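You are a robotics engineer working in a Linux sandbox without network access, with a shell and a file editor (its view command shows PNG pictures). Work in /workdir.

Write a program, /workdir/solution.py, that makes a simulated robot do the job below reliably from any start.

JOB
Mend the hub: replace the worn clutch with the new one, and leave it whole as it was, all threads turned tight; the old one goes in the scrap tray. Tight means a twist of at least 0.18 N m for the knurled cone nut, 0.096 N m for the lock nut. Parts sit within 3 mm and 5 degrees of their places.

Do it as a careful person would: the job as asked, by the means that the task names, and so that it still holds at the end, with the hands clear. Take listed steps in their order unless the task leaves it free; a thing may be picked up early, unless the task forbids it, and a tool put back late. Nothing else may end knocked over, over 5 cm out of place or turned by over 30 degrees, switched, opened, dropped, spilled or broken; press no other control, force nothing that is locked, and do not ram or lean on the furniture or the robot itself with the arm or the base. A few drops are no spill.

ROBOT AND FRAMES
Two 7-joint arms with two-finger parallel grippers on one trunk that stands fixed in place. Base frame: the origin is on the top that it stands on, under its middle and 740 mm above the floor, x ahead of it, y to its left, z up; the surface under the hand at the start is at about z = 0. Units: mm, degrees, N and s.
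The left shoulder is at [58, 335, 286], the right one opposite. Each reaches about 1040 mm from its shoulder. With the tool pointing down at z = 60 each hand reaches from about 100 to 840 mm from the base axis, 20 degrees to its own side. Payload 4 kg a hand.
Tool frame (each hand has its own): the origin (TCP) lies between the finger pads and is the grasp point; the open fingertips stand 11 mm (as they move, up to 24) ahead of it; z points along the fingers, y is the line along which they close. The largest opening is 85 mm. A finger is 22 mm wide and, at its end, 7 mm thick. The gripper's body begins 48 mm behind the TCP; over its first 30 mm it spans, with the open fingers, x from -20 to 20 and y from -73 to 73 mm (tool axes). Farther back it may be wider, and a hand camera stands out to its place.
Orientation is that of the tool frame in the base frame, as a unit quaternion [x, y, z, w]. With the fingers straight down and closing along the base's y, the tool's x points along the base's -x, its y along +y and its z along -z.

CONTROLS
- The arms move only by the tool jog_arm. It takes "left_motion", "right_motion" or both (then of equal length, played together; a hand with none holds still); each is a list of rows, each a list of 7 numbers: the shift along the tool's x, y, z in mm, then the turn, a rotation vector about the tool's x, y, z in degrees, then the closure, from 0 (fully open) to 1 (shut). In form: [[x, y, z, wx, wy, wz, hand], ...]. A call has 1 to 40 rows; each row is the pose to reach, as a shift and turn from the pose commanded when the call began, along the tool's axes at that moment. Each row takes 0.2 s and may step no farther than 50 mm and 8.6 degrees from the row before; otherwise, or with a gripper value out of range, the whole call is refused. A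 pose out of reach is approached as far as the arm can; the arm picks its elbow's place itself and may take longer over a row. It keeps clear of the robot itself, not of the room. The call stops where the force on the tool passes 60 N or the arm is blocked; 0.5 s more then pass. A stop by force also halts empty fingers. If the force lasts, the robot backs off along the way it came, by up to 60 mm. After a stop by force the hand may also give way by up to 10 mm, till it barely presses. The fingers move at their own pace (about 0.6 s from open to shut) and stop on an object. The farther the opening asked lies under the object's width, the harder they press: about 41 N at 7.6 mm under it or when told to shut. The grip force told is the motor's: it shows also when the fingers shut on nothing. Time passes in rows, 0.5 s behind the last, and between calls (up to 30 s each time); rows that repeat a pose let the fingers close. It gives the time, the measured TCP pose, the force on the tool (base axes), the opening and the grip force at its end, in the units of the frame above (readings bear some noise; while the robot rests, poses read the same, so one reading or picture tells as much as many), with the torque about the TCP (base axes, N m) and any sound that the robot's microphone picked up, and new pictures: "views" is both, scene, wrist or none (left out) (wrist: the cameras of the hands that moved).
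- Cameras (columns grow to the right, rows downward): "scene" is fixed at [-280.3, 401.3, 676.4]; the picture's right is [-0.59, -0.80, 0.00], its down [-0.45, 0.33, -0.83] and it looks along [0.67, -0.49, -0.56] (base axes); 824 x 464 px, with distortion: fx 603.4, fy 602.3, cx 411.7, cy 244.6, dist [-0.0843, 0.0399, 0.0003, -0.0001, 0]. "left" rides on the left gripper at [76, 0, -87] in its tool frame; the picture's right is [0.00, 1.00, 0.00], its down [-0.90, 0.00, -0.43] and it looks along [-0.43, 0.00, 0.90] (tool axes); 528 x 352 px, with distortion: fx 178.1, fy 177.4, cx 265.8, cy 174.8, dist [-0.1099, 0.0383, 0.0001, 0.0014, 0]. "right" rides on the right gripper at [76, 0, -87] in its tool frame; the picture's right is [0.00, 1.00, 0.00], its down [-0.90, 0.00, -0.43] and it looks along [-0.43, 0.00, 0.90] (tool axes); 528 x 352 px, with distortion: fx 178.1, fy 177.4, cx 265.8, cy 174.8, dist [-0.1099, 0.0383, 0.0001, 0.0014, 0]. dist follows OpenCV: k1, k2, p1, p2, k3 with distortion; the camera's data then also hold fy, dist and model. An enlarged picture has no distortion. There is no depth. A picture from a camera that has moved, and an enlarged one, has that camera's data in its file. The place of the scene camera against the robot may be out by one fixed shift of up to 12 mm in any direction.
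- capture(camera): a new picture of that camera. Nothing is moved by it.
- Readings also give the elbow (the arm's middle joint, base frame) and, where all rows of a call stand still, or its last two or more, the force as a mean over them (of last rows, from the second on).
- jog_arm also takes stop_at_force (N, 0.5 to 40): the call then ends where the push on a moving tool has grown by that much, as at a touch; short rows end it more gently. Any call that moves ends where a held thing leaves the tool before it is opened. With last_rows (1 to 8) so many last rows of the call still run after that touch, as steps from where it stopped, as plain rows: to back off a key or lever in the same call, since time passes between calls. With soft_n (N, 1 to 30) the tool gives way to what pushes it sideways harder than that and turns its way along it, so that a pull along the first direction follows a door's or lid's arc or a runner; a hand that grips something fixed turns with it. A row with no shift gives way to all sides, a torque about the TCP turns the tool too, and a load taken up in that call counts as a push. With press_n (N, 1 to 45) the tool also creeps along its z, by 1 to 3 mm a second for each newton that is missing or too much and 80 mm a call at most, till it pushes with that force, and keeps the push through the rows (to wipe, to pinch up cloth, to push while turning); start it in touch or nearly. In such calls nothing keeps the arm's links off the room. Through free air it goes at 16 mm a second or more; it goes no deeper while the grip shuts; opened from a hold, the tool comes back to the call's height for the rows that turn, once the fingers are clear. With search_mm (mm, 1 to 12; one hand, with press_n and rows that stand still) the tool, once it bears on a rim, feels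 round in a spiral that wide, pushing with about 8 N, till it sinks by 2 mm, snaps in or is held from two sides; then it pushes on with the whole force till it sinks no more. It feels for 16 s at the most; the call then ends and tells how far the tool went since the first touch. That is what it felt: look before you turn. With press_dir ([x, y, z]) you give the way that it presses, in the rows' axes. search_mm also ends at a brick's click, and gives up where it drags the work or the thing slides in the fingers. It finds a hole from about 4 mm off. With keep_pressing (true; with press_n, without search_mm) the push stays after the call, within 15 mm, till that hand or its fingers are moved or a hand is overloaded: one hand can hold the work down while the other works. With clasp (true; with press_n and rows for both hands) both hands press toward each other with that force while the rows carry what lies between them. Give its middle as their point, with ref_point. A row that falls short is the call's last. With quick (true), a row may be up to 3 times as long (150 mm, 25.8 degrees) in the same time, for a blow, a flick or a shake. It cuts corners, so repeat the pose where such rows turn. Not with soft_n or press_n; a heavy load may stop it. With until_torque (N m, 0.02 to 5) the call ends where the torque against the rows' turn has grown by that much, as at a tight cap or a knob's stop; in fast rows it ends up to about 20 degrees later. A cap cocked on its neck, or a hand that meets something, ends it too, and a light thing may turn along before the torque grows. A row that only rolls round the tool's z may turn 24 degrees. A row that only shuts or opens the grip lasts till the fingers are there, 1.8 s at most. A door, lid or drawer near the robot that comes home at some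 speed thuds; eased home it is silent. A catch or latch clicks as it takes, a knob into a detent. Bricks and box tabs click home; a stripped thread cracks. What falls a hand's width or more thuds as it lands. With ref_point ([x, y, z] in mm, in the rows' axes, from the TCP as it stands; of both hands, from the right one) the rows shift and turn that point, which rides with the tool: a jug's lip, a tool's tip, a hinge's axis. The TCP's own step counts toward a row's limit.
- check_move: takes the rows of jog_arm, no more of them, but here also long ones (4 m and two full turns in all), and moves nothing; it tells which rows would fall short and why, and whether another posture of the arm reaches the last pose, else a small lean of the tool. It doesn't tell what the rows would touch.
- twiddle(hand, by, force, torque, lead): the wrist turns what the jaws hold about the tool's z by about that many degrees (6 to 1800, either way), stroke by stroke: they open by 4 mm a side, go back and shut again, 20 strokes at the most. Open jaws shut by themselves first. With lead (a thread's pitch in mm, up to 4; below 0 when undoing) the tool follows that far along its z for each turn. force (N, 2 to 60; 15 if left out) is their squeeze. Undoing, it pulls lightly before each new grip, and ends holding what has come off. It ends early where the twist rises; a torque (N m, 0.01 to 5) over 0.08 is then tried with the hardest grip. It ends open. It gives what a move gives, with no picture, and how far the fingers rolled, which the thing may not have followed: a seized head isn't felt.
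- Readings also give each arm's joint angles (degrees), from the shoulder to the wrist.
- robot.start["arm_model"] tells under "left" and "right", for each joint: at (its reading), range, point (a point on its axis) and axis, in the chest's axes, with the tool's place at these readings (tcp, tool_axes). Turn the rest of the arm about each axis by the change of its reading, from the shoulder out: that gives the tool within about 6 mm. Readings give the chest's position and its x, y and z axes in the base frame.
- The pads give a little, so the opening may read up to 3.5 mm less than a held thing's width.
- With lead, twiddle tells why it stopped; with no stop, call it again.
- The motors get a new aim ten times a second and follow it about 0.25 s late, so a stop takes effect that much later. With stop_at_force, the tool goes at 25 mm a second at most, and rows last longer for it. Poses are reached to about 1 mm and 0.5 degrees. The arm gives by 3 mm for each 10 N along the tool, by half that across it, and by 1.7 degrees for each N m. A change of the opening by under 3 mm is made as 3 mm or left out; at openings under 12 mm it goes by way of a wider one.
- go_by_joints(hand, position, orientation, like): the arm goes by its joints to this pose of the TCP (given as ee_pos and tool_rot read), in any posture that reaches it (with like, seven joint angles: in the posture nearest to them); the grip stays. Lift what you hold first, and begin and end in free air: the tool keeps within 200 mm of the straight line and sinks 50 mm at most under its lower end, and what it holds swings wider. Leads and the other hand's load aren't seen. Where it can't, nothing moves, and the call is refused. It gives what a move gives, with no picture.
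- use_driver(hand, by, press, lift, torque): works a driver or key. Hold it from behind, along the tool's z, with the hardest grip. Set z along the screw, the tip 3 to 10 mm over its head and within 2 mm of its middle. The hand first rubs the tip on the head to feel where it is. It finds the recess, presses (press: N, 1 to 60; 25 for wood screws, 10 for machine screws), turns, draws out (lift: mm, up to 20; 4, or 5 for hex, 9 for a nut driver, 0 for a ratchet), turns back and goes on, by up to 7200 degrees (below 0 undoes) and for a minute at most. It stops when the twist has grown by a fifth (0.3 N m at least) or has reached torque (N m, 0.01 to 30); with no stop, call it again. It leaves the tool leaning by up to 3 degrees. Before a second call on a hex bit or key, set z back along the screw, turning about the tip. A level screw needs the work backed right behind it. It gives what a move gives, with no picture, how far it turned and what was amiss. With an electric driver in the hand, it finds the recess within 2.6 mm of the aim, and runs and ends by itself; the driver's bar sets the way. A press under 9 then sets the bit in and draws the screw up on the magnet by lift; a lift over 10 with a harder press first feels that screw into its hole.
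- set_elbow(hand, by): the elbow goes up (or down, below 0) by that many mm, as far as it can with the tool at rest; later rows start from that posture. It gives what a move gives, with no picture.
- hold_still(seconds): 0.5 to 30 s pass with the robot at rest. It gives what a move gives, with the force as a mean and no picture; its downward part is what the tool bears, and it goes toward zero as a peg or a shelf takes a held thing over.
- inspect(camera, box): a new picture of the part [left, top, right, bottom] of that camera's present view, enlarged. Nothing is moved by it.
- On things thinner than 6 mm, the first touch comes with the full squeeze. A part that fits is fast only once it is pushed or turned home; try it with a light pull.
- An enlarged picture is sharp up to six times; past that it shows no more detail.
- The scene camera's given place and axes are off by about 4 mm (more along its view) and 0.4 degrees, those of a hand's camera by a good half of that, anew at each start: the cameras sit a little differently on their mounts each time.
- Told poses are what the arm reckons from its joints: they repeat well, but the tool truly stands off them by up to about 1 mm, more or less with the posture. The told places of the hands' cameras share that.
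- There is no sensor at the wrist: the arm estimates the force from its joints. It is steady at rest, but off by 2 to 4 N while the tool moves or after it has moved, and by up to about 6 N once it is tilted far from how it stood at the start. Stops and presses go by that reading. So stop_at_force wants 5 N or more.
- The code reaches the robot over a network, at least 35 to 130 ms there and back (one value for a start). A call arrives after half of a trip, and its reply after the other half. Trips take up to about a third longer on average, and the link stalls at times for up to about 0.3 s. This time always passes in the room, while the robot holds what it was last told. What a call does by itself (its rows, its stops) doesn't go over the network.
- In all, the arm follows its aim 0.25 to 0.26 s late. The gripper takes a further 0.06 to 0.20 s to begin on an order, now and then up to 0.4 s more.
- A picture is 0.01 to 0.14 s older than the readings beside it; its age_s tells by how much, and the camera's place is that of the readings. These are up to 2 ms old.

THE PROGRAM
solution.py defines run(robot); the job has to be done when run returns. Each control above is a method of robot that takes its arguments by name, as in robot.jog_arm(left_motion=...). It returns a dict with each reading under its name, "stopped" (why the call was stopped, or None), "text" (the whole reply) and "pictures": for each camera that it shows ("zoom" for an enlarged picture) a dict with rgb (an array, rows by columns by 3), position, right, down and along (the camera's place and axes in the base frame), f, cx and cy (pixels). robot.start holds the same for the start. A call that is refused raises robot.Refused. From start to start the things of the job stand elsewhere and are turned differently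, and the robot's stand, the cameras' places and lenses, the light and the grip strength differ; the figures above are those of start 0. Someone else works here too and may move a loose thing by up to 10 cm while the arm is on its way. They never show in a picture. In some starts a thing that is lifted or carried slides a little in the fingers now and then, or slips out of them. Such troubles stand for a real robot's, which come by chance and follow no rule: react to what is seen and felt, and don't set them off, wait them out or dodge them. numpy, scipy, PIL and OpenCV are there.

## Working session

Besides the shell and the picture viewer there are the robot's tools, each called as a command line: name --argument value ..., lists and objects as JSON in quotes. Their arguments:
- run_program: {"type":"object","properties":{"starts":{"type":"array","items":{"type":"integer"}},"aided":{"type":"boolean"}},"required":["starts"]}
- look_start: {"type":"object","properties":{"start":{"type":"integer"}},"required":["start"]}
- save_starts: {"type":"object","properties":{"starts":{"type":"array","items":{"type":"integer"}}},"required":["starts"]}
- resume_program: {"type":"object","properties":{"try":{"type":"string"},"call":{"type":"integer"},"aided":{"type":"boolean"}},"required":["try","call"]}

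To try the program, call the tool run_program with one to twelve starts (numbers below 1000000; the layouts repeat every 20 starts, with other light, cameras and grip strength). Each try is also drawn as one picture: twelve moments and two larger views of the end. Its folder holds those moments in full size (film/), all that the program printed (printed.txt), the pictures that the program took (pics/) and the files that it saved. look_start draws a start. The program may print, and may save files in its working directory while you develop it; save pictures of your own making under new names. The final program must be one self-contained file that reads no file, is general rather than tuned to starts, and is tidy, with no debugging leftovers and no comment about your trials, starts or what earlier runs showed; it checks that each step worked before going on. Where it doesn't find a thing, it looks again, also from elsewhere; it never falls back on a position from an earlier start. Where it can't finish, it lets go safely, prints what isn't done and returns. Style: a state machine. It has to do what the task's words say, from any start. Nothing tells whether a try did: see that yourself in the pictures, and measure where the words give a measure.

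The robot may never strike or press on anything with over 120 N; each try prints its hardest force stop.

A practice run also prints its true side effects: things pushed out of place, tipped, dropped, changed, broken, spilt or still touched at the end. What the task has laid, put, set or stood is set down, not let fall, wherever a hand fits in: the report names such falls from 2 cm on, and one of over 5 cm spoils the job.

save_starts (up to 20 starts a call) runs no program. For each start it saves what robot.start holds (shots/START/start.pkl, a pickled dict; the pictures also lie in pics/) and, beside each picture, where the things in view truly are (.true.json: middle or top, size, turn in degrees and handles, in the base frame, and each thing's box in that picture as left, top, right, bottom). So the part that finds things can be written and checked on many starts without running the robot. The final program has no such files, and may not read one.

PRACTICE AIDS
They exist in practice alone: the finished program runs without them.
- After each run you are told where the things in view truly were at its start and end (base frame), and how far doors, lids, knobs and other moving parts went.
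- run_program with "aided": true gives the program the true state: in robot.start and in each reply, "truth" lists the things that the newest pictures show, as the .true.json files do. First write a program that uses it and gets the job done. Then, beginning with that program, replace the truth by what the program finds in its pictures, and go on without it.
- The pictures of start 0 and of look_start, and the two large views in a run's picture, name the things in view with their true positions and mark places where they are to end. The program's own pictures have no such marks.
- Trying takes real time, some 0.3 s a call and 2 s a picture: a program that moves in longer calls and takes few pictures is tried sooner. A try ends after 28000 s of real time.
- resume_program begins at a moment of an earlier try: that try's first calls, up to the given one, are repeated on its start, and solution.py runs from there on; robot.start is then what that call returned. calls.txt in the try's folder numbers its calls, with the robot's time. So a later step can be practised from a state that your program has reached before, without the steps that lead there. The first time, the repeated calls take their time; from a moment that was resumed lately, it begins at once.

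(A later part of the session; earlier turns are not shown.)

run_program --starts '[160,161,162,163,165,166,167,168,189,184,178,175]'

```text
start 160: the program ran to its end; ended at 921 s after 459 calls; force stops 0; side effects: none; picture: runs/037_start160/film.png
truly, at the start (base frame, mm): clutch middle [261.0, -106.0, 12.0], turned -33.0 degrees; hub shell middle [210.0, 100.0, 74.0], turned -90.0 degrees; sprocket driver middle [210.0, 100.0, 112.0], turned -90.0 degrees; knurled cone nut middle [210.0, 100.0, 134.0], turned -90.0 degrees; lock nut middle [210.0, 100.0, 145.0], turned -90.0 degrees; scrap tray top [451.0, -271.0, 4.0], turned -110.0 degrees; hub leaflet middle [453.0, 120.0, 133.0], turned -77.0 degrees; scrap tray middle [451.0, -271.0, 14.0], turned -110.0 degrees
truly, at the end (base frame, mm): clutch middle [210.0, 99.0, 79.0], turned -33.0 degrees; hub shell middle [210.0, 100.0, 74.0], turned -89.0 degrees; sprocket driver middle [211.0, 100.0, 112.0], turned 70.0 degrees; knurled cone nut middle [210.0, 100.0, 134.0], turned 105.0 degrees; lock nut middle [210.0, 100.0, 145.0], turned -90.0 degrees; worn clutch middle [451.0, -273.0, 16.0], turned -114.0 degrees; scrap tray top [451.0, -271.0, 4.0], turned -110.0 degrees; scrap tray middle [451.0, -271.0, 14.0], turned -110.0 degrees; pump valve middle [300.0, -575.0, 36.0], turned -90.0 degrees; dispenser leaflet middle [519.0, -620.0, 133.0], turned -90.0 degrees; shampoo button middle [236.0, -560.0, 18.0], turned -90.0 degrees; pump valve middle [300.0, -630.0, 36.0], turned -90.0 degrees; pump holder middle [300.0, -630.0, 22.0], turned 0.0 degrees
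The hub is mended and the worn clutch is in the scrap tray.

start 161: the program ran to its end; ended at 827 s after 459 calls; force stops 0; side effects: none; picture: runs/037_start161/film.png
truly, at the start (base frame, mm): clutch middle [307.0, 105.0, 12.0], turned 135.0 degrees; hub shell middle [210.0, 50.0, 74.0], turned -90.0 degrees; sprocket driver middle [210.0, 50.0, 112.0], turned -90.0 degrees; knurled cone nut middle [210.0, 50.0, 134.0], turned -90.0 degrees; lock nut middle [210.0, 50.0, 145.0], turned -90.0 degrees; scrap tray top [306.0, -294.0, 4.0], turned -73.0 degrees; hub leaflet middle [495.0, 135.0, 133.0], turned -82.0 degrees; scrap tray middle [306.0, -294.0, 14.0], turned -73.0 degrees
truly, at the end (base frame, mm): clutch middle [210.0, 49.0, 79.0], turned 145.0 degrees; hub shell middle [210.0, 50.0, 74.0], turned -90.0 degrees; sprocket driver middle [210.0, 50.0, 112.0], turned -89.0 degrees; knurled cone nut middle [210.0, 50.0, 134.0], turned 80.0 degrees; lock nut middle [210.0, 50.0, 145.0], turned 150.0 degrees; worn clutch middle [307.0, -292.0, 16.0], turned -100.0 degrees; scrap tray top [306.0, -294.0, 4.0], turned -73.0 degrees; scrap tray middle [306.0, -294.0, 14.0], turned -73.0 degrees; pump valve middle [300.0, -625.0, 36.0], turned -90.0 degrees; shampoo button middle [236.0, -610.0, 18.0], turned -90.0 degrees; pump valve middle [300.0, -680.0, 36.0], turned -90.0 degrees; pump holder middle [300.0, -680.0, 22.0], turned 0.0 degrees
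The hub is mended and the worn clutch is in the scrap tray.

start 162: the program ran to its end; ended at 602 s after 339 calls; force stops 0; side effects: none; picture: runs/037_start162/film.png
truly, at the start (base frame, mm): clutch middle [114.0, -71.0, 12.0], turned 21.0 degrees; hub shell middle [160.0, 100.0, 74.0], turned -90.0 degrees; sprocket driver middle [160.0, 100.0, 112.0], turned -90.0 degrees; knurled cone nut middle [160.0, 100.0, 134.0], turned -90.0 degrees; lock nut middle [160.0, 100.0, 145.0], turned -90.0 degrees; scrap tray top [330.0, -256.0, 4.0], turned -105.0 degrees; hub leaflet middle [451.0, 248.0, 133.0], turned -72.0 degrees; scrap tray middle [330.0, -256.0, 14.0], turned -105.0 degrees
truly, at the end (base frame, mm): brake sleeve middle [160.0, 100.0, 56.0], turned -90.0 degrees; clutch middle [137.0, 17.0, 18.0], turned -2.0 degrees; hub shell middle [270.0, 161.0, 37.0], turned -26.0 degrees; sprocket driver middle [400.0, -100.0, 16.0], turned -129.0 degrees; knurled cone nut middle [291.0, -30.0, 6.0], turned 63.0 degrees; lock nut middle [281.0, 70.0, 5.0], turned 120.0 degrees; worn clutch middle [334.0, -259.0, 16.0], turned -118.0 degrees; scrap tray top [330.0, -256.0, 4.0], turned -105.0 degrees; scrap tray middle [330.0, -256.0, 14.0], turned -105.0 degrees
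Not done: the new clutch isn't on the hub; the shell isn't on the hub; the sprocket isn't on the hub; the cone nut isn't on the hub; the lock nut isn't on the hub

start 163: the program ran to its end; ended at 792 s after 424 calls; force stops 0; side effects: none; picture: runs/037_start163/film.png
truly, at the start (base frame, mm): clutch middle [342.0, 27.0, 12.0], turned -126.0 degrees; hub shell middle [210.0, 100.0, 74.0], turned -90.0 degrees; sprocket driver middle [210.0, 100.0, 112.0], turned -90.0 degrees; knurled cone nut middle [210.0, 100.0, 134.0], turned -90.0 degrees; lock nut middle [210.0, 100.0, 145.0], turned -90.0 degrees; scrap tray top [317.0, -136.0, 4.0], turned -105.0 degrees; hub leaflet middle [518.0, 206.0, 133.0], turned -79.0 degrees; scrap tray middle [317.0, -136.0, 14.0], turned -105.0 degrees
truly, at the end (base frame, mm): clutch middle [211.0, 100.0, 79.0], turned 74.0 degrees; hub shell middle [210.0, 100.0, 74.0], turned -90.0 degrees; sprocket driver middle [210.0, 100.0, 112.0], turned -88.0 degrees; knurled cone nut middle [210.0, 100.0, 134.0], turned -116.0 degrees; lock nut middle [210.0, 100.0, 145.0], turned 149.0 degrees; worn clutch middle [316.0, -134.0, 16.0], turned 65.0 degrees; scrap tray top [317.0, -136.0, 4.0], turned -105.0 degrees; scrap tray middle [317.0, -136.0, 14.0], turned -105.0 degrees
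The hub is mended and the worn clutch is in the scrap tray.

start 165: the program ran to its end; ended at 844 s after 450 calls; force stops 0; side effects: none; picture: runs/037_start165/film.png
truly, at the start (base frame, mm): clutch middle [99.0, -25.0, 12.0], turned -141.0 degrees; hub shell middle [210.0, 50.0, 74.0], turned -90.0 degrees; sprocket driver middle [210.0, 50.0, 112.0], turned -90.0 degrees; knurled cone nut middle [210.0, 50.0, 134.0], turned -90.0 degrees; lock nut middle [210.0, 50.0, 145.0], turned -90.0 degrees; scrap tray top [214.0, -164.0, 4.0], turned 119.0 degrees; hub leaflet middle [467.0, 143.0, 133.0], turned -84.0 degrees; scrap tray middle [214.0, -164.0, 14.0], turned 119.0 degrees
truly, at the end (base frame, mm): clutch middle [209.0, 50.0, 79.0], turned -30.0 degrees; hub shell middle [209.0, 50.0, 74.0], turned -85.0 degrees; sprocket driver middle [210.0, 50.0, 112.0], turned -91.0 degrees; knurled cone nut middle [210.0, 50.0, 134.0], turned 110.0 degrees; lock nut middle [210.0, 50.0, 145.0], turned 149.0 degrees; worn clutch middle [215.0, -162.0, 16.0], turned 22.0 degrees; scrap tray top [214.0, -164.0, 4.0], turned 119.0 degrees; scrap tray middle [214.0, -164.0, 14.0], turned 119.0 degrees
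The hub is mended and the worn clutch is in the scrap tray.

start 166: the program ran to its end; ended at 865 s after 451 calls; force stops 0; side effects: none; picture: runs/037_start166/film.png
truly, at the start (base frame, mm): clutch middle [368.0, 107.0, 12.0], turned 12.0 degrees; hub shell middle [210.0, 100.0, 74.0], turned -90.0 degrees; sprocket driver middle [210.0, 100.0, 112.0], turned -90.0 degrees; knurled cone nut middle [210.0, 100.0, 134.0], turned -90.0 degrees; lock nut middle [210.0, 100.0, 145.0], turned -90.0 degrees; scrap tray top [430.0, -234.0, 4.0], turned -61.0 degrees; hub leaflet middle [547.0, 157.0, 133.0], turned -86.0 degrees
truly, at the end (base frame, mm): clutch middle [211.0, 99.0, 79.0], turned -158.0 degrees; hub shell middle [210.0, 99.0, 74.0], turned -90.0 degrees; sprocket driver middle [211.0, 99.0, 112.0], turned 90.0 degrees; knurled cone nut middle [210.0, 100.0, 134.0], turned 105.0 degrees; lock nut middle [210.0, 100.0, 145.0], turned 140.0 degrees; worn clutch middle [431.0, -234.0, 16.0], turned -126.0 degrees; scrap tray top [430.0, -235.0, 4.0], turned -61.0 degrees; scrap tray middle [430.0, -235.0, 14.0], turned -61.0 degrees; pump valve middle [300.0, -575.0, 36.0], turned -90.0 degrees; dispenser leaflet middle [519.0, -620.0, 133.0], turned -90.0 degrees; shampoo button middle [236.0, -560.0, 18.0], turned -90.0 degrees
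The hub is mended and the worn clutch is in the scrap tray.

start 167: the program ran to its end; ended at 866 s after 443 calls; force stops 0; side effects: none; picture: runs/037_start167/film.png
truly, at the start (base frame, mm): clutch middle [426.0, 210.0, 12.0], turned -174.0 degrees; hub shell middle [450.0, 90.0, 74.0], turned 180.0 degrees; sprocket driver middle [450.0, 90.0, 112.0], turned 180.0 degrees; knurled cone nut middle [450.0, 90.0, 134.0], turned 180.0 degrees; lock nut middle [450.0, 90.0, 145.0], turned 180.0 degrees; scrap tray top [100.0, -127.0, 4.0], turned 172.0 degrees; hub leaflet middle [533.0, -178.0, 133.0], turned 173.0 degrees; scrap tray middle [100.0, -127.0, 14.0], turned 172.0 degrees
truly, at the end (base frame, mm): clutch middle [450.0, 90.0, 79.0], turned -164.0 degrees; hub shell middle [451.0, 90.0, 74.0], turned -179.0 degrees; sprocket driver middle [450.0, 90.0, 112.0], turned -180.0 degrees; knurled cone nut middle [450.0, 90.0, 134.0], turned 39.0 degrees; lock nut middle [450.0, 90.0, 145.0], turned 70.0 degrees; worn clutch middle [105.0, -126.0, 16.0], turned 41.0 degrees; scrap tray top [100.0, -127.0, 4.0], turned 172.0 degrees; scrap tray middle [100.0, -127.0, 14.0], turned 172.0 degrees
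The hub is mended and the worn clutch is in the scrap tray.

start 168: the program ran to its end; ended at 810 s after 405 calls; force stops 0; side effects: none; picture: runs/037_start168/film.png
truly, at the start (base frame, mm): clutch middle [256.0, -4.0, 12.0], turned 178.0 degrees; hub shell middle [160.0, 150.0, 74.0], turned -90.0 degrees; sprocket driver middle [160.0, 150.0, 112.0], turned -90.0 degrees; knurled cone nut middle [160.0, 150.0, 134.0], turned -90.0 degrees; lock nut middle [160.0, 150.0, 145.0], turned -90.0 degrees; scrap tray top [396.0, -165.0, 4.0], turned -129.0 degrees; hub leaflet middle [431.0, 242.0, 133.0], turned -93.0 degrees; scrap tray middle [396.0, -165.0, 14.0], turned -129.0 degrees; game leaflet middle [726.0, 50.0, 133.0], turned 90.0 degrees
truly, at the end (base frame, mm): clutch middle [160.0, 151.0, 79.0], turned -162.0 degrees; hub shell middle [160.0, 150.0, 74.0], turned -89.0 degrees; sprocket driver middle [161.0, 150.0, 112.0], turned -91.0 degrees; knurled cone nut middle [160.0, 150.0, 134.0], turned 124.0 degrees; lock nut middle [160.0, 150.0, 145.0], turned 150.0 degrees; worn clutch middle [397.0, -164.0, 16.0], turned -154.0 degrees; scrap tray top [396.0, -165.0, 4.0], turned -129.0 degrees; scrap tray middle [396.0, -165.0, 14.0], turned -129.0 degrees; pump valve middle [250.0, -525.0, 36.0], turned -90.0 degrees; dispenser leaflet middle [469.0, -570.0, 133.0], turned -90.0 degrees
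The hub is mended and the worn clutch is in the scrap tray.

start 189: the program ran to its end; ended at 846 s after 457 calls; force stops 0; side effects: none; picture: runs/037_start189/film.png
truly, at the start (base frame, mm): clutch middle [223.0, -26.0, 12.0], turned 132.0 degrees; hub shell middle [210.0, 100.0, 74.0], turned -90.0 degrees; sprocket driver middle [210.0, 100.0, 112.0], turned -90.0 degrees; knurled cone nut middle [210.0, 100.0, 134.0], turned -90.0 degrees; lock nut middle [210.0, 100.0, 145.0], turned -90.0 degrees; scrap tray top [258.0, -286.0, 4.0], turned -81.0 degrees; hub leaflet middle [464.0, 97.0, 133.0], turned -108.0 degrees
truly, at the end (base frame, mm): clutch middle [210.0, 101.0, 79.0], turned 8.0 degrees; hub shell middle [210.0, 100.0, 74.0], turned -90.0 degrees; sprocket driver middle [211.0, 100.0, 112.0], turned -91.0 degrees; knurled cone nut middle [210.0, 100.0, 134.0], turned -116.0 degrees; lock nut middle [210.0, 100.0, 145.0], turned 160.0 degrees; worn clutch middle [260.0, -280.0, 16.0], turned 5.0 degrees; scrap tray top [258.0, -286.0, 4.0], turned -81.0 degrees; scrap tray middle [258.0, -286.0, 14.0], turned -81.0 degrees; pump valve middle [300.0, -575.0, 36.0], turned -90.0 degrees; shampoo button middle [236.0, -560.0, 18.0], turned -90.0 degrees; pump valve middle [300.0, -630.0, 36.0], turned -90.0 degrees; pump holder middle [300.0, -630.0, 22.0], turned 0.0 degrees; body wash button middle [236.0, -640.0, 18.0], turned -90.0 degrees; locking bar middle [186.0, -640.0, 9.0], turned -90.0 degrees
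The hub is mended and the worn clutch is in the scrap tray.

start 184: the program ran to its end; ended at 927 s after 503 calls; force stops 0; side effects: none; picture: runs/037_start184/film.png
truly, at the start (base frame, mm): clutch middle [3.0, 120.0, 12.0], turned 82.0 degrees; hub shell middle [110.0, 100.0, 74.0], turned -90.0 degrees; sprocket driver middle [110.0, 100.0, 112.0], turned -90.0 degrees; knurled cone nut middle [110.0, 100.0, 134.0], turned -90.0 degrees; lock nut middle [110.0, 100.0, 145.0], turned -90.0 degrees; scrap tray top [243.0, -248.0, 4.0], turned -93.0 degrees; hub leaflet middle [407.0, 98.0, 133.0], turned -90.0 degrees; scrap tray middle [243.0, -248.0, 14.0], turned -93.0 degrees
truly, at the end (base frame, mm): clutch middle [111.0, 100.0, 79.0], turned 73.0 degrees; hub shell middle [110.0, 100.0, 74.0], turned -91.0 degrees; sprocket driver middle [110.0, 100.0, 112.0], turned -90.0 degrees; knurled cone nut middle [110.0, 100.0, 134.0], turned 113.0 degrees; lock nut middle [110.0, 100.0, 145.0], turned -130.0 degrees; worn clutch middle [242.0, -251.0, 16.0], turned -58.0 degrees; scrap tray top [243.0, -248.0, 4.0], turned -93.0 degrees; scrap tray middle [243.0, -248.0, 14.0], turned -93.0 degrees; pump valve middle [200.0, -575.0, 36.0], turned -90.0 degrees; shampoo button middle [136.0, -560.0, 18.0], turned -90.0 degrees; pump valve middle [200.0, -630.0, 36.0], turned -90.0 degrees; dispenser leaflet middle [419.0, -620.0, 133.0], turned -90.0 degrees; pump holder middle [200.0, -630.0, 22.0], turned 0.0 degrees
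The hub is mended and the worn clutch is in the scrap tray.

start 178: the program ran to its end; ended at 845 s after 446 calls; force stops 0; side effects: none; picture: runs/037_start178/film.png
truly, at the start (base frame, mm): clutch middle [119.0, 84.0, 12.0], turned -4.0 degrees; hub shell middle [210.0, 100.0, 74.0], turned -90.0 degrees; sprocket driver middle [210.0, 100.0, 112.0], turned -90.0 degrees; knurled cone nut middle [210.0, 100.0, 134.0], turned -90.0 degrees; lock nut middle [210.0, 100.0, 145.0], turned -90.0 degrees; scrap tray top [320.0, -299.0, 4.0], turned -76.0 degrees; hub leaflet middle [423.0, 297.0, 133.0], turned -89.0 degrees; scrap tray middle [320.0, -299.0, 14.0], turned -76.0 degrees
truly, at the end (base frame, mm): clutch middle [210.0, 100.0, 79.0], turned -175.0 degrees; hub shell middle [210.0, 100.0, 74.0], turned -91.0 degrees; sprocket driver middle [210.0, 100.0, 112.0], turned -90.0 degrees; knurled cone nut middle [210.0, 100.0, 134.0], turned 129.0 degrees; lock nut middle [210.0, 100.0, 145.0], turned 160.0 degrees; worn clutch middle [325.0, -294.0, 16.0], turned -78.0 degrees; scrap tray top [320.0, -299.0, 4.0], turned -76.0 degrees; scrap tray middle [320.0, -299.0, 14.0], turned -76.0 degrees; pump valve middle [300.0, -575.0, 36.0], turned -90.0 degrees; shampoo button middle [236.0, -560.0, 18.0], turned -90.0 degrees; pump valve middle [300.0, -630.0, 36.0], turned -90.0 degrees; pump holder middle [300.0, -630.0, 22.0], turned 0.0 degrees; body wash button middle [236.0, -640.0, 18.0], turned -90.0 degrees; dispenser leaflet middle [519.0, -620.0, 133.0], turned -90.0 degrees
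The hub is mended and the worn clutch is in the scrap tray.

start 175: the program ran to its end; ended at 952 s after 509 calls; force stops 0; side effects: none; picture: runs/037_start175/film.png
truly, at the start (base frame, mm): clutch middle [235.0, -133.0, 12.0], turned 54.0 degrees; hub shell middle [210.0, 0.0, 74.0], turned -90.0 degrees; sprocket driver middle [210.0, 0.0, 112.0], turned -90.0 degrees; knurled cone nut middle [210.0, 0.0, 134.0], turned -90.0 degrees; lock nut middle [210.0, 0.0, 145.0], turned -90.0 degrees; scrap tray top [387.0, -244.0, 4.0], turned -63.0 degrees; hub leaflet middle [415.0, 75.0, 133.0], turned -99.0 degrees; scrap tray middle [387.0, -244.0, 14.0], turned -63.0 degrees
truly, at the end (base frame, mm): clutch middle [211.0, 0.0, 79.0], turned 50.0 degrees; hub shell middle [210.0, 1.0, 74.0], turned -75.0 degrees; sprocket driver middle [211.0, 0.0, 112.0], turned -34.0 degrees; knurled cone nut middle [210.0, 0.0, 134.0], turned 109.0 degrees; lock nut middle [210.0, 0.0, 145.0], turned 150.0 degrees; worn clutch middle [392.0, -242.0, 16.0], turned -63.0 degrees; scrap tray top [386.0, -244.0, 4.0], turned -63.0 degrees; scrap tray middle [386.0, -244.0, 14.0], turned -63.0 degrees; hub leaflet middle [415.0, 75.0, 133.0], turned -99.0 degrees
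The hub is mended and the worn clutch is in the scrap tray.
```

```bash
cd /workdir; r=runs/037_start162; grep -E "^STATE|TROUBLE|HINDER|TIGHT|thud" $r/log.txt | awk '/scrap/{f=1} f' | sed -e 's/STATE //' -e 's/ t=[0-9]*//' -e 's/stack=/s/' -e 's/held=None//' -e 's/TROUBLE [a-z_]* the/!/' | cut -c1-110 | tr '\n' ';' | cut -c1-1500; echo; grep "SEE new clutch" $r/log.txt | awk '$1>="#220"' | sort -t= -k2 -r | head -5 | cut -c1-110; grep -c "check" $r/log.txt; grep " check " $r/log.txt | head -3 | cut -c1-200
```

```text
scrap #180 s0 held=worn clutch;pick_up #195 s0 ;! part has left the fingers;recover #209 s0 held=new clutch;search_for #212 s0 ;pick_up #217 s0 ;put_on #230 s0 held=new clutch;  #233 jog6 p=[154.6  61.2 195.9] yaw=150 ln=35.0 F=[ 1 -1 -2] w=21.6 g=0 tz=-0.28 q3567=[-30, -28, 52, 113] e;! part has left the fingers;recover #233 s0 held=new clutch;take_off #236 s0 ;! new clutch isn't on the hub;recover #244 s0 ;search_for #246 s0 ;pick_up #284 s0 ;   HINDER new clutch 0 [];   HINDER new clutch 10 [];   HINDER new clutch 25 [];   HINDER new clutch 45 [];! hand can't get at the new clutch;recover #284 s0 ;pick_up #286 s0 ;   HINDER new clutch 0 [];   HINDER new clutch 10 [];   HINDER new clutch 25 [];   HINDER new clutch 45 [];! hand can't get at the new clutch;recover #286 s0 ;pick_up #288 s0 ;   HINDER new clutch 0 [];   HINDER new clutch 10 [];   HINDER new clutch 25 [];   HINDER new clutch 45 [];! hand can't get at the new clutch;recover #288 s0 ;pick_up #290 s0 ;   HINDER new clutch 0 [];   HINDER new clutch 10 [];   HINDER new clutch 25 [];   HINDER new clutch 45 [];! hand can't get at the new clutch;recover #290 s0 ;pick_up #292 s0 ;   HINDER new clutch 0 [];   HINDER new clutch 10 [];   HINDER new clutch 25 [];   HINDER new clutch 45 [];! hand can't get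 at the new clutch;recover #292 s0 ;pick_up #294 s0 ;   HINDER new clutch 0 [];   HINDER new clutch 10 [];   HINDER new clutch 25 [];   HINDER new clutch 45 [];! hand can't get at the new clutch;recover #294 s0 ;pick_up #296

   #48 SEE new clutch table m=0.54 [114.2 -70.9  12. ] tilt=0 az=0  
   #280 SEE new clutch table m=0.53 [136.9  16.9  18.4] tilt=27 az=-89  
   #280 SEE new clutch table m=0.53 [136.9  16.9  17.7] tilt=26 az=-90  
   #223 SEE new clutch table m=0.53 [111.2 -69.5  12.1] tilt=0 az=0  
   #223 SEE new clutch table m=0.53 [111.2 -69.5  12. ] tilt=0 az=0  
2
  #268 check : row 3, 4 (row 3: joint 6 at its end (1 is at the shoulder); short by 7.0 mm and 1.0 degrees; no clear
  #270 check : row 3, 4 (row 3: joint 6 at its end (1 is at the shoulder); short by 7.0 mm and 1.0 degrees; no clear
```

View /workdir/runs/037_start162/film.png

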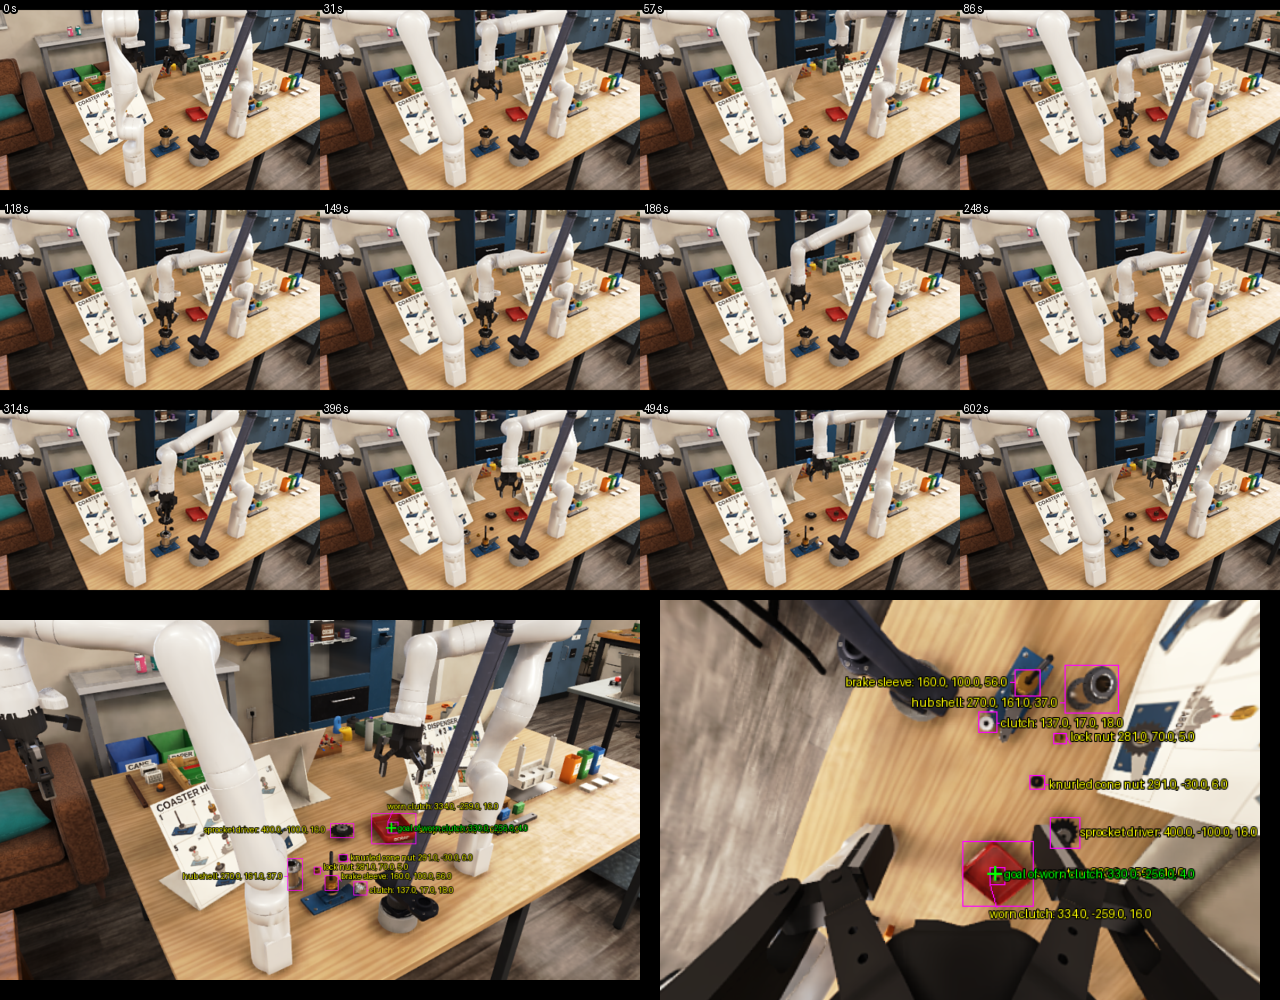

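```bash
cd /workdir && cat dev/src/25_parts.py && cat dev/t_near.py && ls runs/037_start162
```

```text
# ---------------------------------------------------------------- the hand and the hub's parts

FULL_OPENING = 85.0
CAMERA = np.array([76.0, 0.0, -87.0])
LEAN_BACK, LEAN_ON, LEAN_FAR = -32.0, 45.0, 72.0
LEANS = (LEAN_BACK, LEAN_ON, 0.0, LEAN_BACK / 2, LEAN_ON / 2)


def fingertip(width):
    """How far the fingertips stand ahead of the TCP; the fingers swing on 57 mm links."""
    return np.sqrt(57.15 ** 2 - (width / 2 - 5.5) ** 2) - 33.15


def hand_balls(width):
    """Balls (x, y, z, radius) in the tool frame that fill the hand and the wrist."""
    half = width / 2
    fingers = [(x, side * y, z, radius) for side in (-1, 1) for x, y, z, radius in (
        (-6, half + 4, fingertip(width) - 6, 6), (6, half + 4, fingertip(width) - 6, 6),
        (0, half + 6, -5, 13), (0, half + 12, -25, 18), (0, 0.5 * half + 28, -60, 26))]
    wrist = [(0, 0, z, 46) for z in range(-100, -330, -45)]
    return np.array(fingers + wrist + [(*CAMERA, 28), (45, 0, -120, 35), (45, 0, -175, 35)], float)


def above(floor, tool, width):
    """The tool's pose, raised as far as it takes to keep the fingertips off that level."""
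    lowest = tool.place([(x, 0, fingertip(width)) for x in (-11, 11)])[:, 2].min()
    return tool.shifted(max(floor + 1.5 - lowest, 0) * UP)


@dataclass(frozen=True)
class Grip:
    """A way to hold a part: `point` of the tool lies on its axis, `height` from its foot."""
    width: float
    height: float
    lean: float = 0.0
    point: tuple = (0.0, 0.0, 0.0)
    play: float = 18.0

    @property
    def opening(self):
        return min(self.width + self.play, FULL_OPENING)

    def tool(self, pose, yaw):
        rot = pointing_down(yaw, self.lean)
        return Pose(pose.place(self.height * UP) - rot @ self.point, rot)

    def matches(self, hold):
        """Whether a part that has this pose in the tool is held this way."""
        return (np.linalg.norm(hold.place(self.height * UP) - self.point) < 7
                and angle_between(hold.axis, pointing_down(0, self.lean)[2]) < 10)


def pinch(width, height, lean):
    """A grip with the fingertips, for a part that is only to be put down again."""
    return Grip(width, height, lean, (0, 0, fingertip(width) - 8))


@dataclass(frozen=True, eq=False)
class Part:
    """A loose part of the hub.

    seat: the height of its foot in the hub. grip: how it is held to go on or come off.
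    waists: the width and height at which it can be pinched when upright, on its side, and upside down.
    tilts: those at which it may come to rest on a table, as far as they look different.
    low_grip: for a part that would swing round in the fingers if it were pinched upside down.
    """
    name: str
    shape: Shape
    seat: float
    grip: Grip
    waists: tuple
    tilts: tuple
    low_grip: Grip = None

    @property
    def opening(self):
        return min(2 * self.shape.radius + 17, FULL_OPENING)

    def ways_to_take(self, pose):
        """Grips with their yaws: those that help it up or to the hub, and those that only move it."""
        waist, length = self.waists[round(pose.tilt / 90)], self.shape.height
        if pose.on_end:
            yaws = pose.spin + 90 + np.arange(0, 360, 360 / (self.shape.sides or 36))
            ways = [(pinch(*waist, lean), yaws) for lean in LEANS]
            if pose.tilt < 90:
                return [(self.grip, yaws)], ways
            return [(self.low_grip, yaws)] if self.low_grip else ways[:2], ways[2:]
        ahead, back = bearing(pose.axis), bearing(-pose.axis)
        ways = [(pinch(*waist, LEAN_BACK), [ahead]), (pinch(*waist, LEAN_ON), [back])]
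        ways += [(pinch(*waist, lean), [ahead, back]) for lean in sorted(LEANS, key=abs)]
        if pose.tilt < 60:
            return [(replace(self.grip, lean=pose.tilt), [back]), (replace(self.grip, lean=LEAN_BACK), [ahead])], ways
        endwise = [(pinch(length, length / 2, lean), [ahead + 90, back + 90]) for lean in sorted(LEANS, key=abs)]
        return ways[:2], ways[2:] + endwise

    def leans_to_rest(self, hold):
        """The hand's leans at which it may be let go from this hold, the most upright first.

        It rights itself from a small tilt. A disc can't lie on its side, so it is stood on its rim to topple.
        """
        if abs(hold.axis[1]) > 0.7:
            return [0.0]
        standing, leans = np.degrees(np.arctan2(hold.axis[0], -hold.axis[2])), []
        for tilt, most in ((0, LEAN_ON), (90, LEAN_ON) if 90 in self.tilts else (60, LEAN_FAR), (180, LEAN_ON)):
            leans += [np.clip(lean, LEAN_BACK, most) for lean in (wrap(standing - tilt), wrap(standing + tilt))
                      if LEAN_BACK - 22 < lean < most + 22]
        return list(dict.fromkeys(np.round(leans, 3))) or [0.0]


AXLE_TOP = 154.0
AXLE = Shape([Section(0, AXLE_TOP - 1.5, 4.5), Section(AXLE_TOP - 1.5, AXLE_TOP, 4.5, taper=-1)])
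PITCH = 1.0
THREAD = 6 * 360.0

LOCK_NUT = Part(
    "lock nut", Shape([Section(0, 10, 9.5, sides=6)], [Section(0, 10, 5.0)]),
    seat=140, grip=Grip(18.9, 25.8), waists=((18.9, 5), (20.5, 5), (18.9, 5)), tilts=(0, 90))
CONE_NUT = Part(
    "cone nut", Shape([Section(0, 1.5, 9.25), Section(1.5, 12, 12.5)], [Section(0, 12, 5.0)]),
    seat=128, grip=Grip(24.8, 25.8), waists=3 * ((24.8, 6),), tilts=(0, 90))
SPROCKET = Part(
    "sprocket", Shape([Section(0, 15, 12.75), Section(15, 18.5, 21), Section(18.5, 21.5, 38.6, sides=18),
                       Section(21.5, 31.6, 17.5)], [Section(0, 31.6, 5.5)]),
    seat=96, grip=Grip(34.9, 46.5), waists=3 * ((75.5, 20),), tilts=(0, 36, 180))
SHELL = Part(
    "shell", Shape([Section(0, 6, 22.5), Section(6, 9, 30.5), Section(9, 61, 21.5), Section(61, 64, 30.5),
                    Section(64, 73.6, 22.5)],
                   [Section(0, 58, 18.5), Section(58, 72.5, 13.5), Section(72.5, 73.6, 13.5, taper=1)]),
    seat=37, grip=Grip(44.9, 87.5), waists=((60.5, 62.5), (43.2, 31), (60.5, 7.5)), tilts=(0, 90, 180),
    low_grip=replace(pinch(43.2, 42.6, lean=55), play=38))
# The axle is too long for the hand to reach a clutch from straight above, so the hand leans.
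NEW_CLUTCH, WORN_CLUTCH = (Part(
    name, Shape([Section(0, 1.1, 15.3, taper=1), Section(1.1, 14, 16.4), Section(14, 24, 16.4, taper, ribbed=ribbed)],
                [Section(0, 1.4, 6.8, taper=-1), Section(1.4, 24, 5.4)]),
    seat=67, grip=Grip(31.6, 10, lean=35, point=(-4.5, 0, 19)), waists=3 * ((31.6, 7),), tilts=(0, 90, 106, 180))
    for name, taper, ribbed in (("new clutch", -0.32, True), ("worn clutch", -0.44, False)))
SPROCKET_LEDGE = 21.5
BRAKE_ARM_TOP, BRAKE_ARM_SKEW = 31.0, 11.0
NUTS = (CONE_NUT, LOCK_NUT)
MENDED = (NEW_CLUTCH, SHELL, SPROCKET, CONE_NUT, LOCK_NUT)

TRAY_SIZE, TRAY_RIM, TRAY_FLOOR = np.array([110, 130]), 28.0, 4.0
TRAY_WALL = [at(TRAY_SIZE / 2 * (x, y), 0) for x, y in product(np.linspace(-1, 1, 9), repeat=2)
             if 1 in (abs(x), abs(y))]


import sys; sys.path.insert(0,'/workdir/dev')
from t_room import *
np.set_printoptions(precision=0,suppress=True,linewidth=200)
b,d,_=load('/workdir/runs/031_start149/odd687.pkl'); b.arm=arm()
print({p.name:(q.pos, q.spin) for p,q in b.places.items()})
part=P['lock nut']; pose=S.upright((158,112),0,float(sys.argv[1]) if len(sys.argv)>1 else 0)
t=b.table
corners=pose.place(part.shape.corners)
t.bound(t.within(corners.mean(axis=0), part.shape.size + 12) & (t.heights < corners[:, 2].max() + 45), highest=0)
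i,j=int((158+200)/10),int((112+600)/10)
print(t.heights[i-10:i+12,j-12:j+12])
b.places[part]=pose
for grip,yaws in S.chain(*part.ways_to_take(pose)):
  for yaw in yaws:
    tool=S.above(0,grip.tool(pose,yaw),grip.width)
    for slack in (0,45):
        room=b.room([tool.shifted(r*S.UP) for r in (0,40,100)],grip.opening,[part],slack)
        k=np.unravel_index(room.argmin(),room.shape)
        print(f'lean {grip.lean} yaw {yaw%360:.0f} reach {b.arm.reaches(tool)} slack {slack} min {room.min():.0f} at {tuple(map(int,k))} r0 {room[0].min():.0f}', end=' | ')
    print()
calls.txt
film
film.png
log.txt
odd275.pkl
odd43.pkl
pics
printed.txt
rec.pkl
solution.py
```

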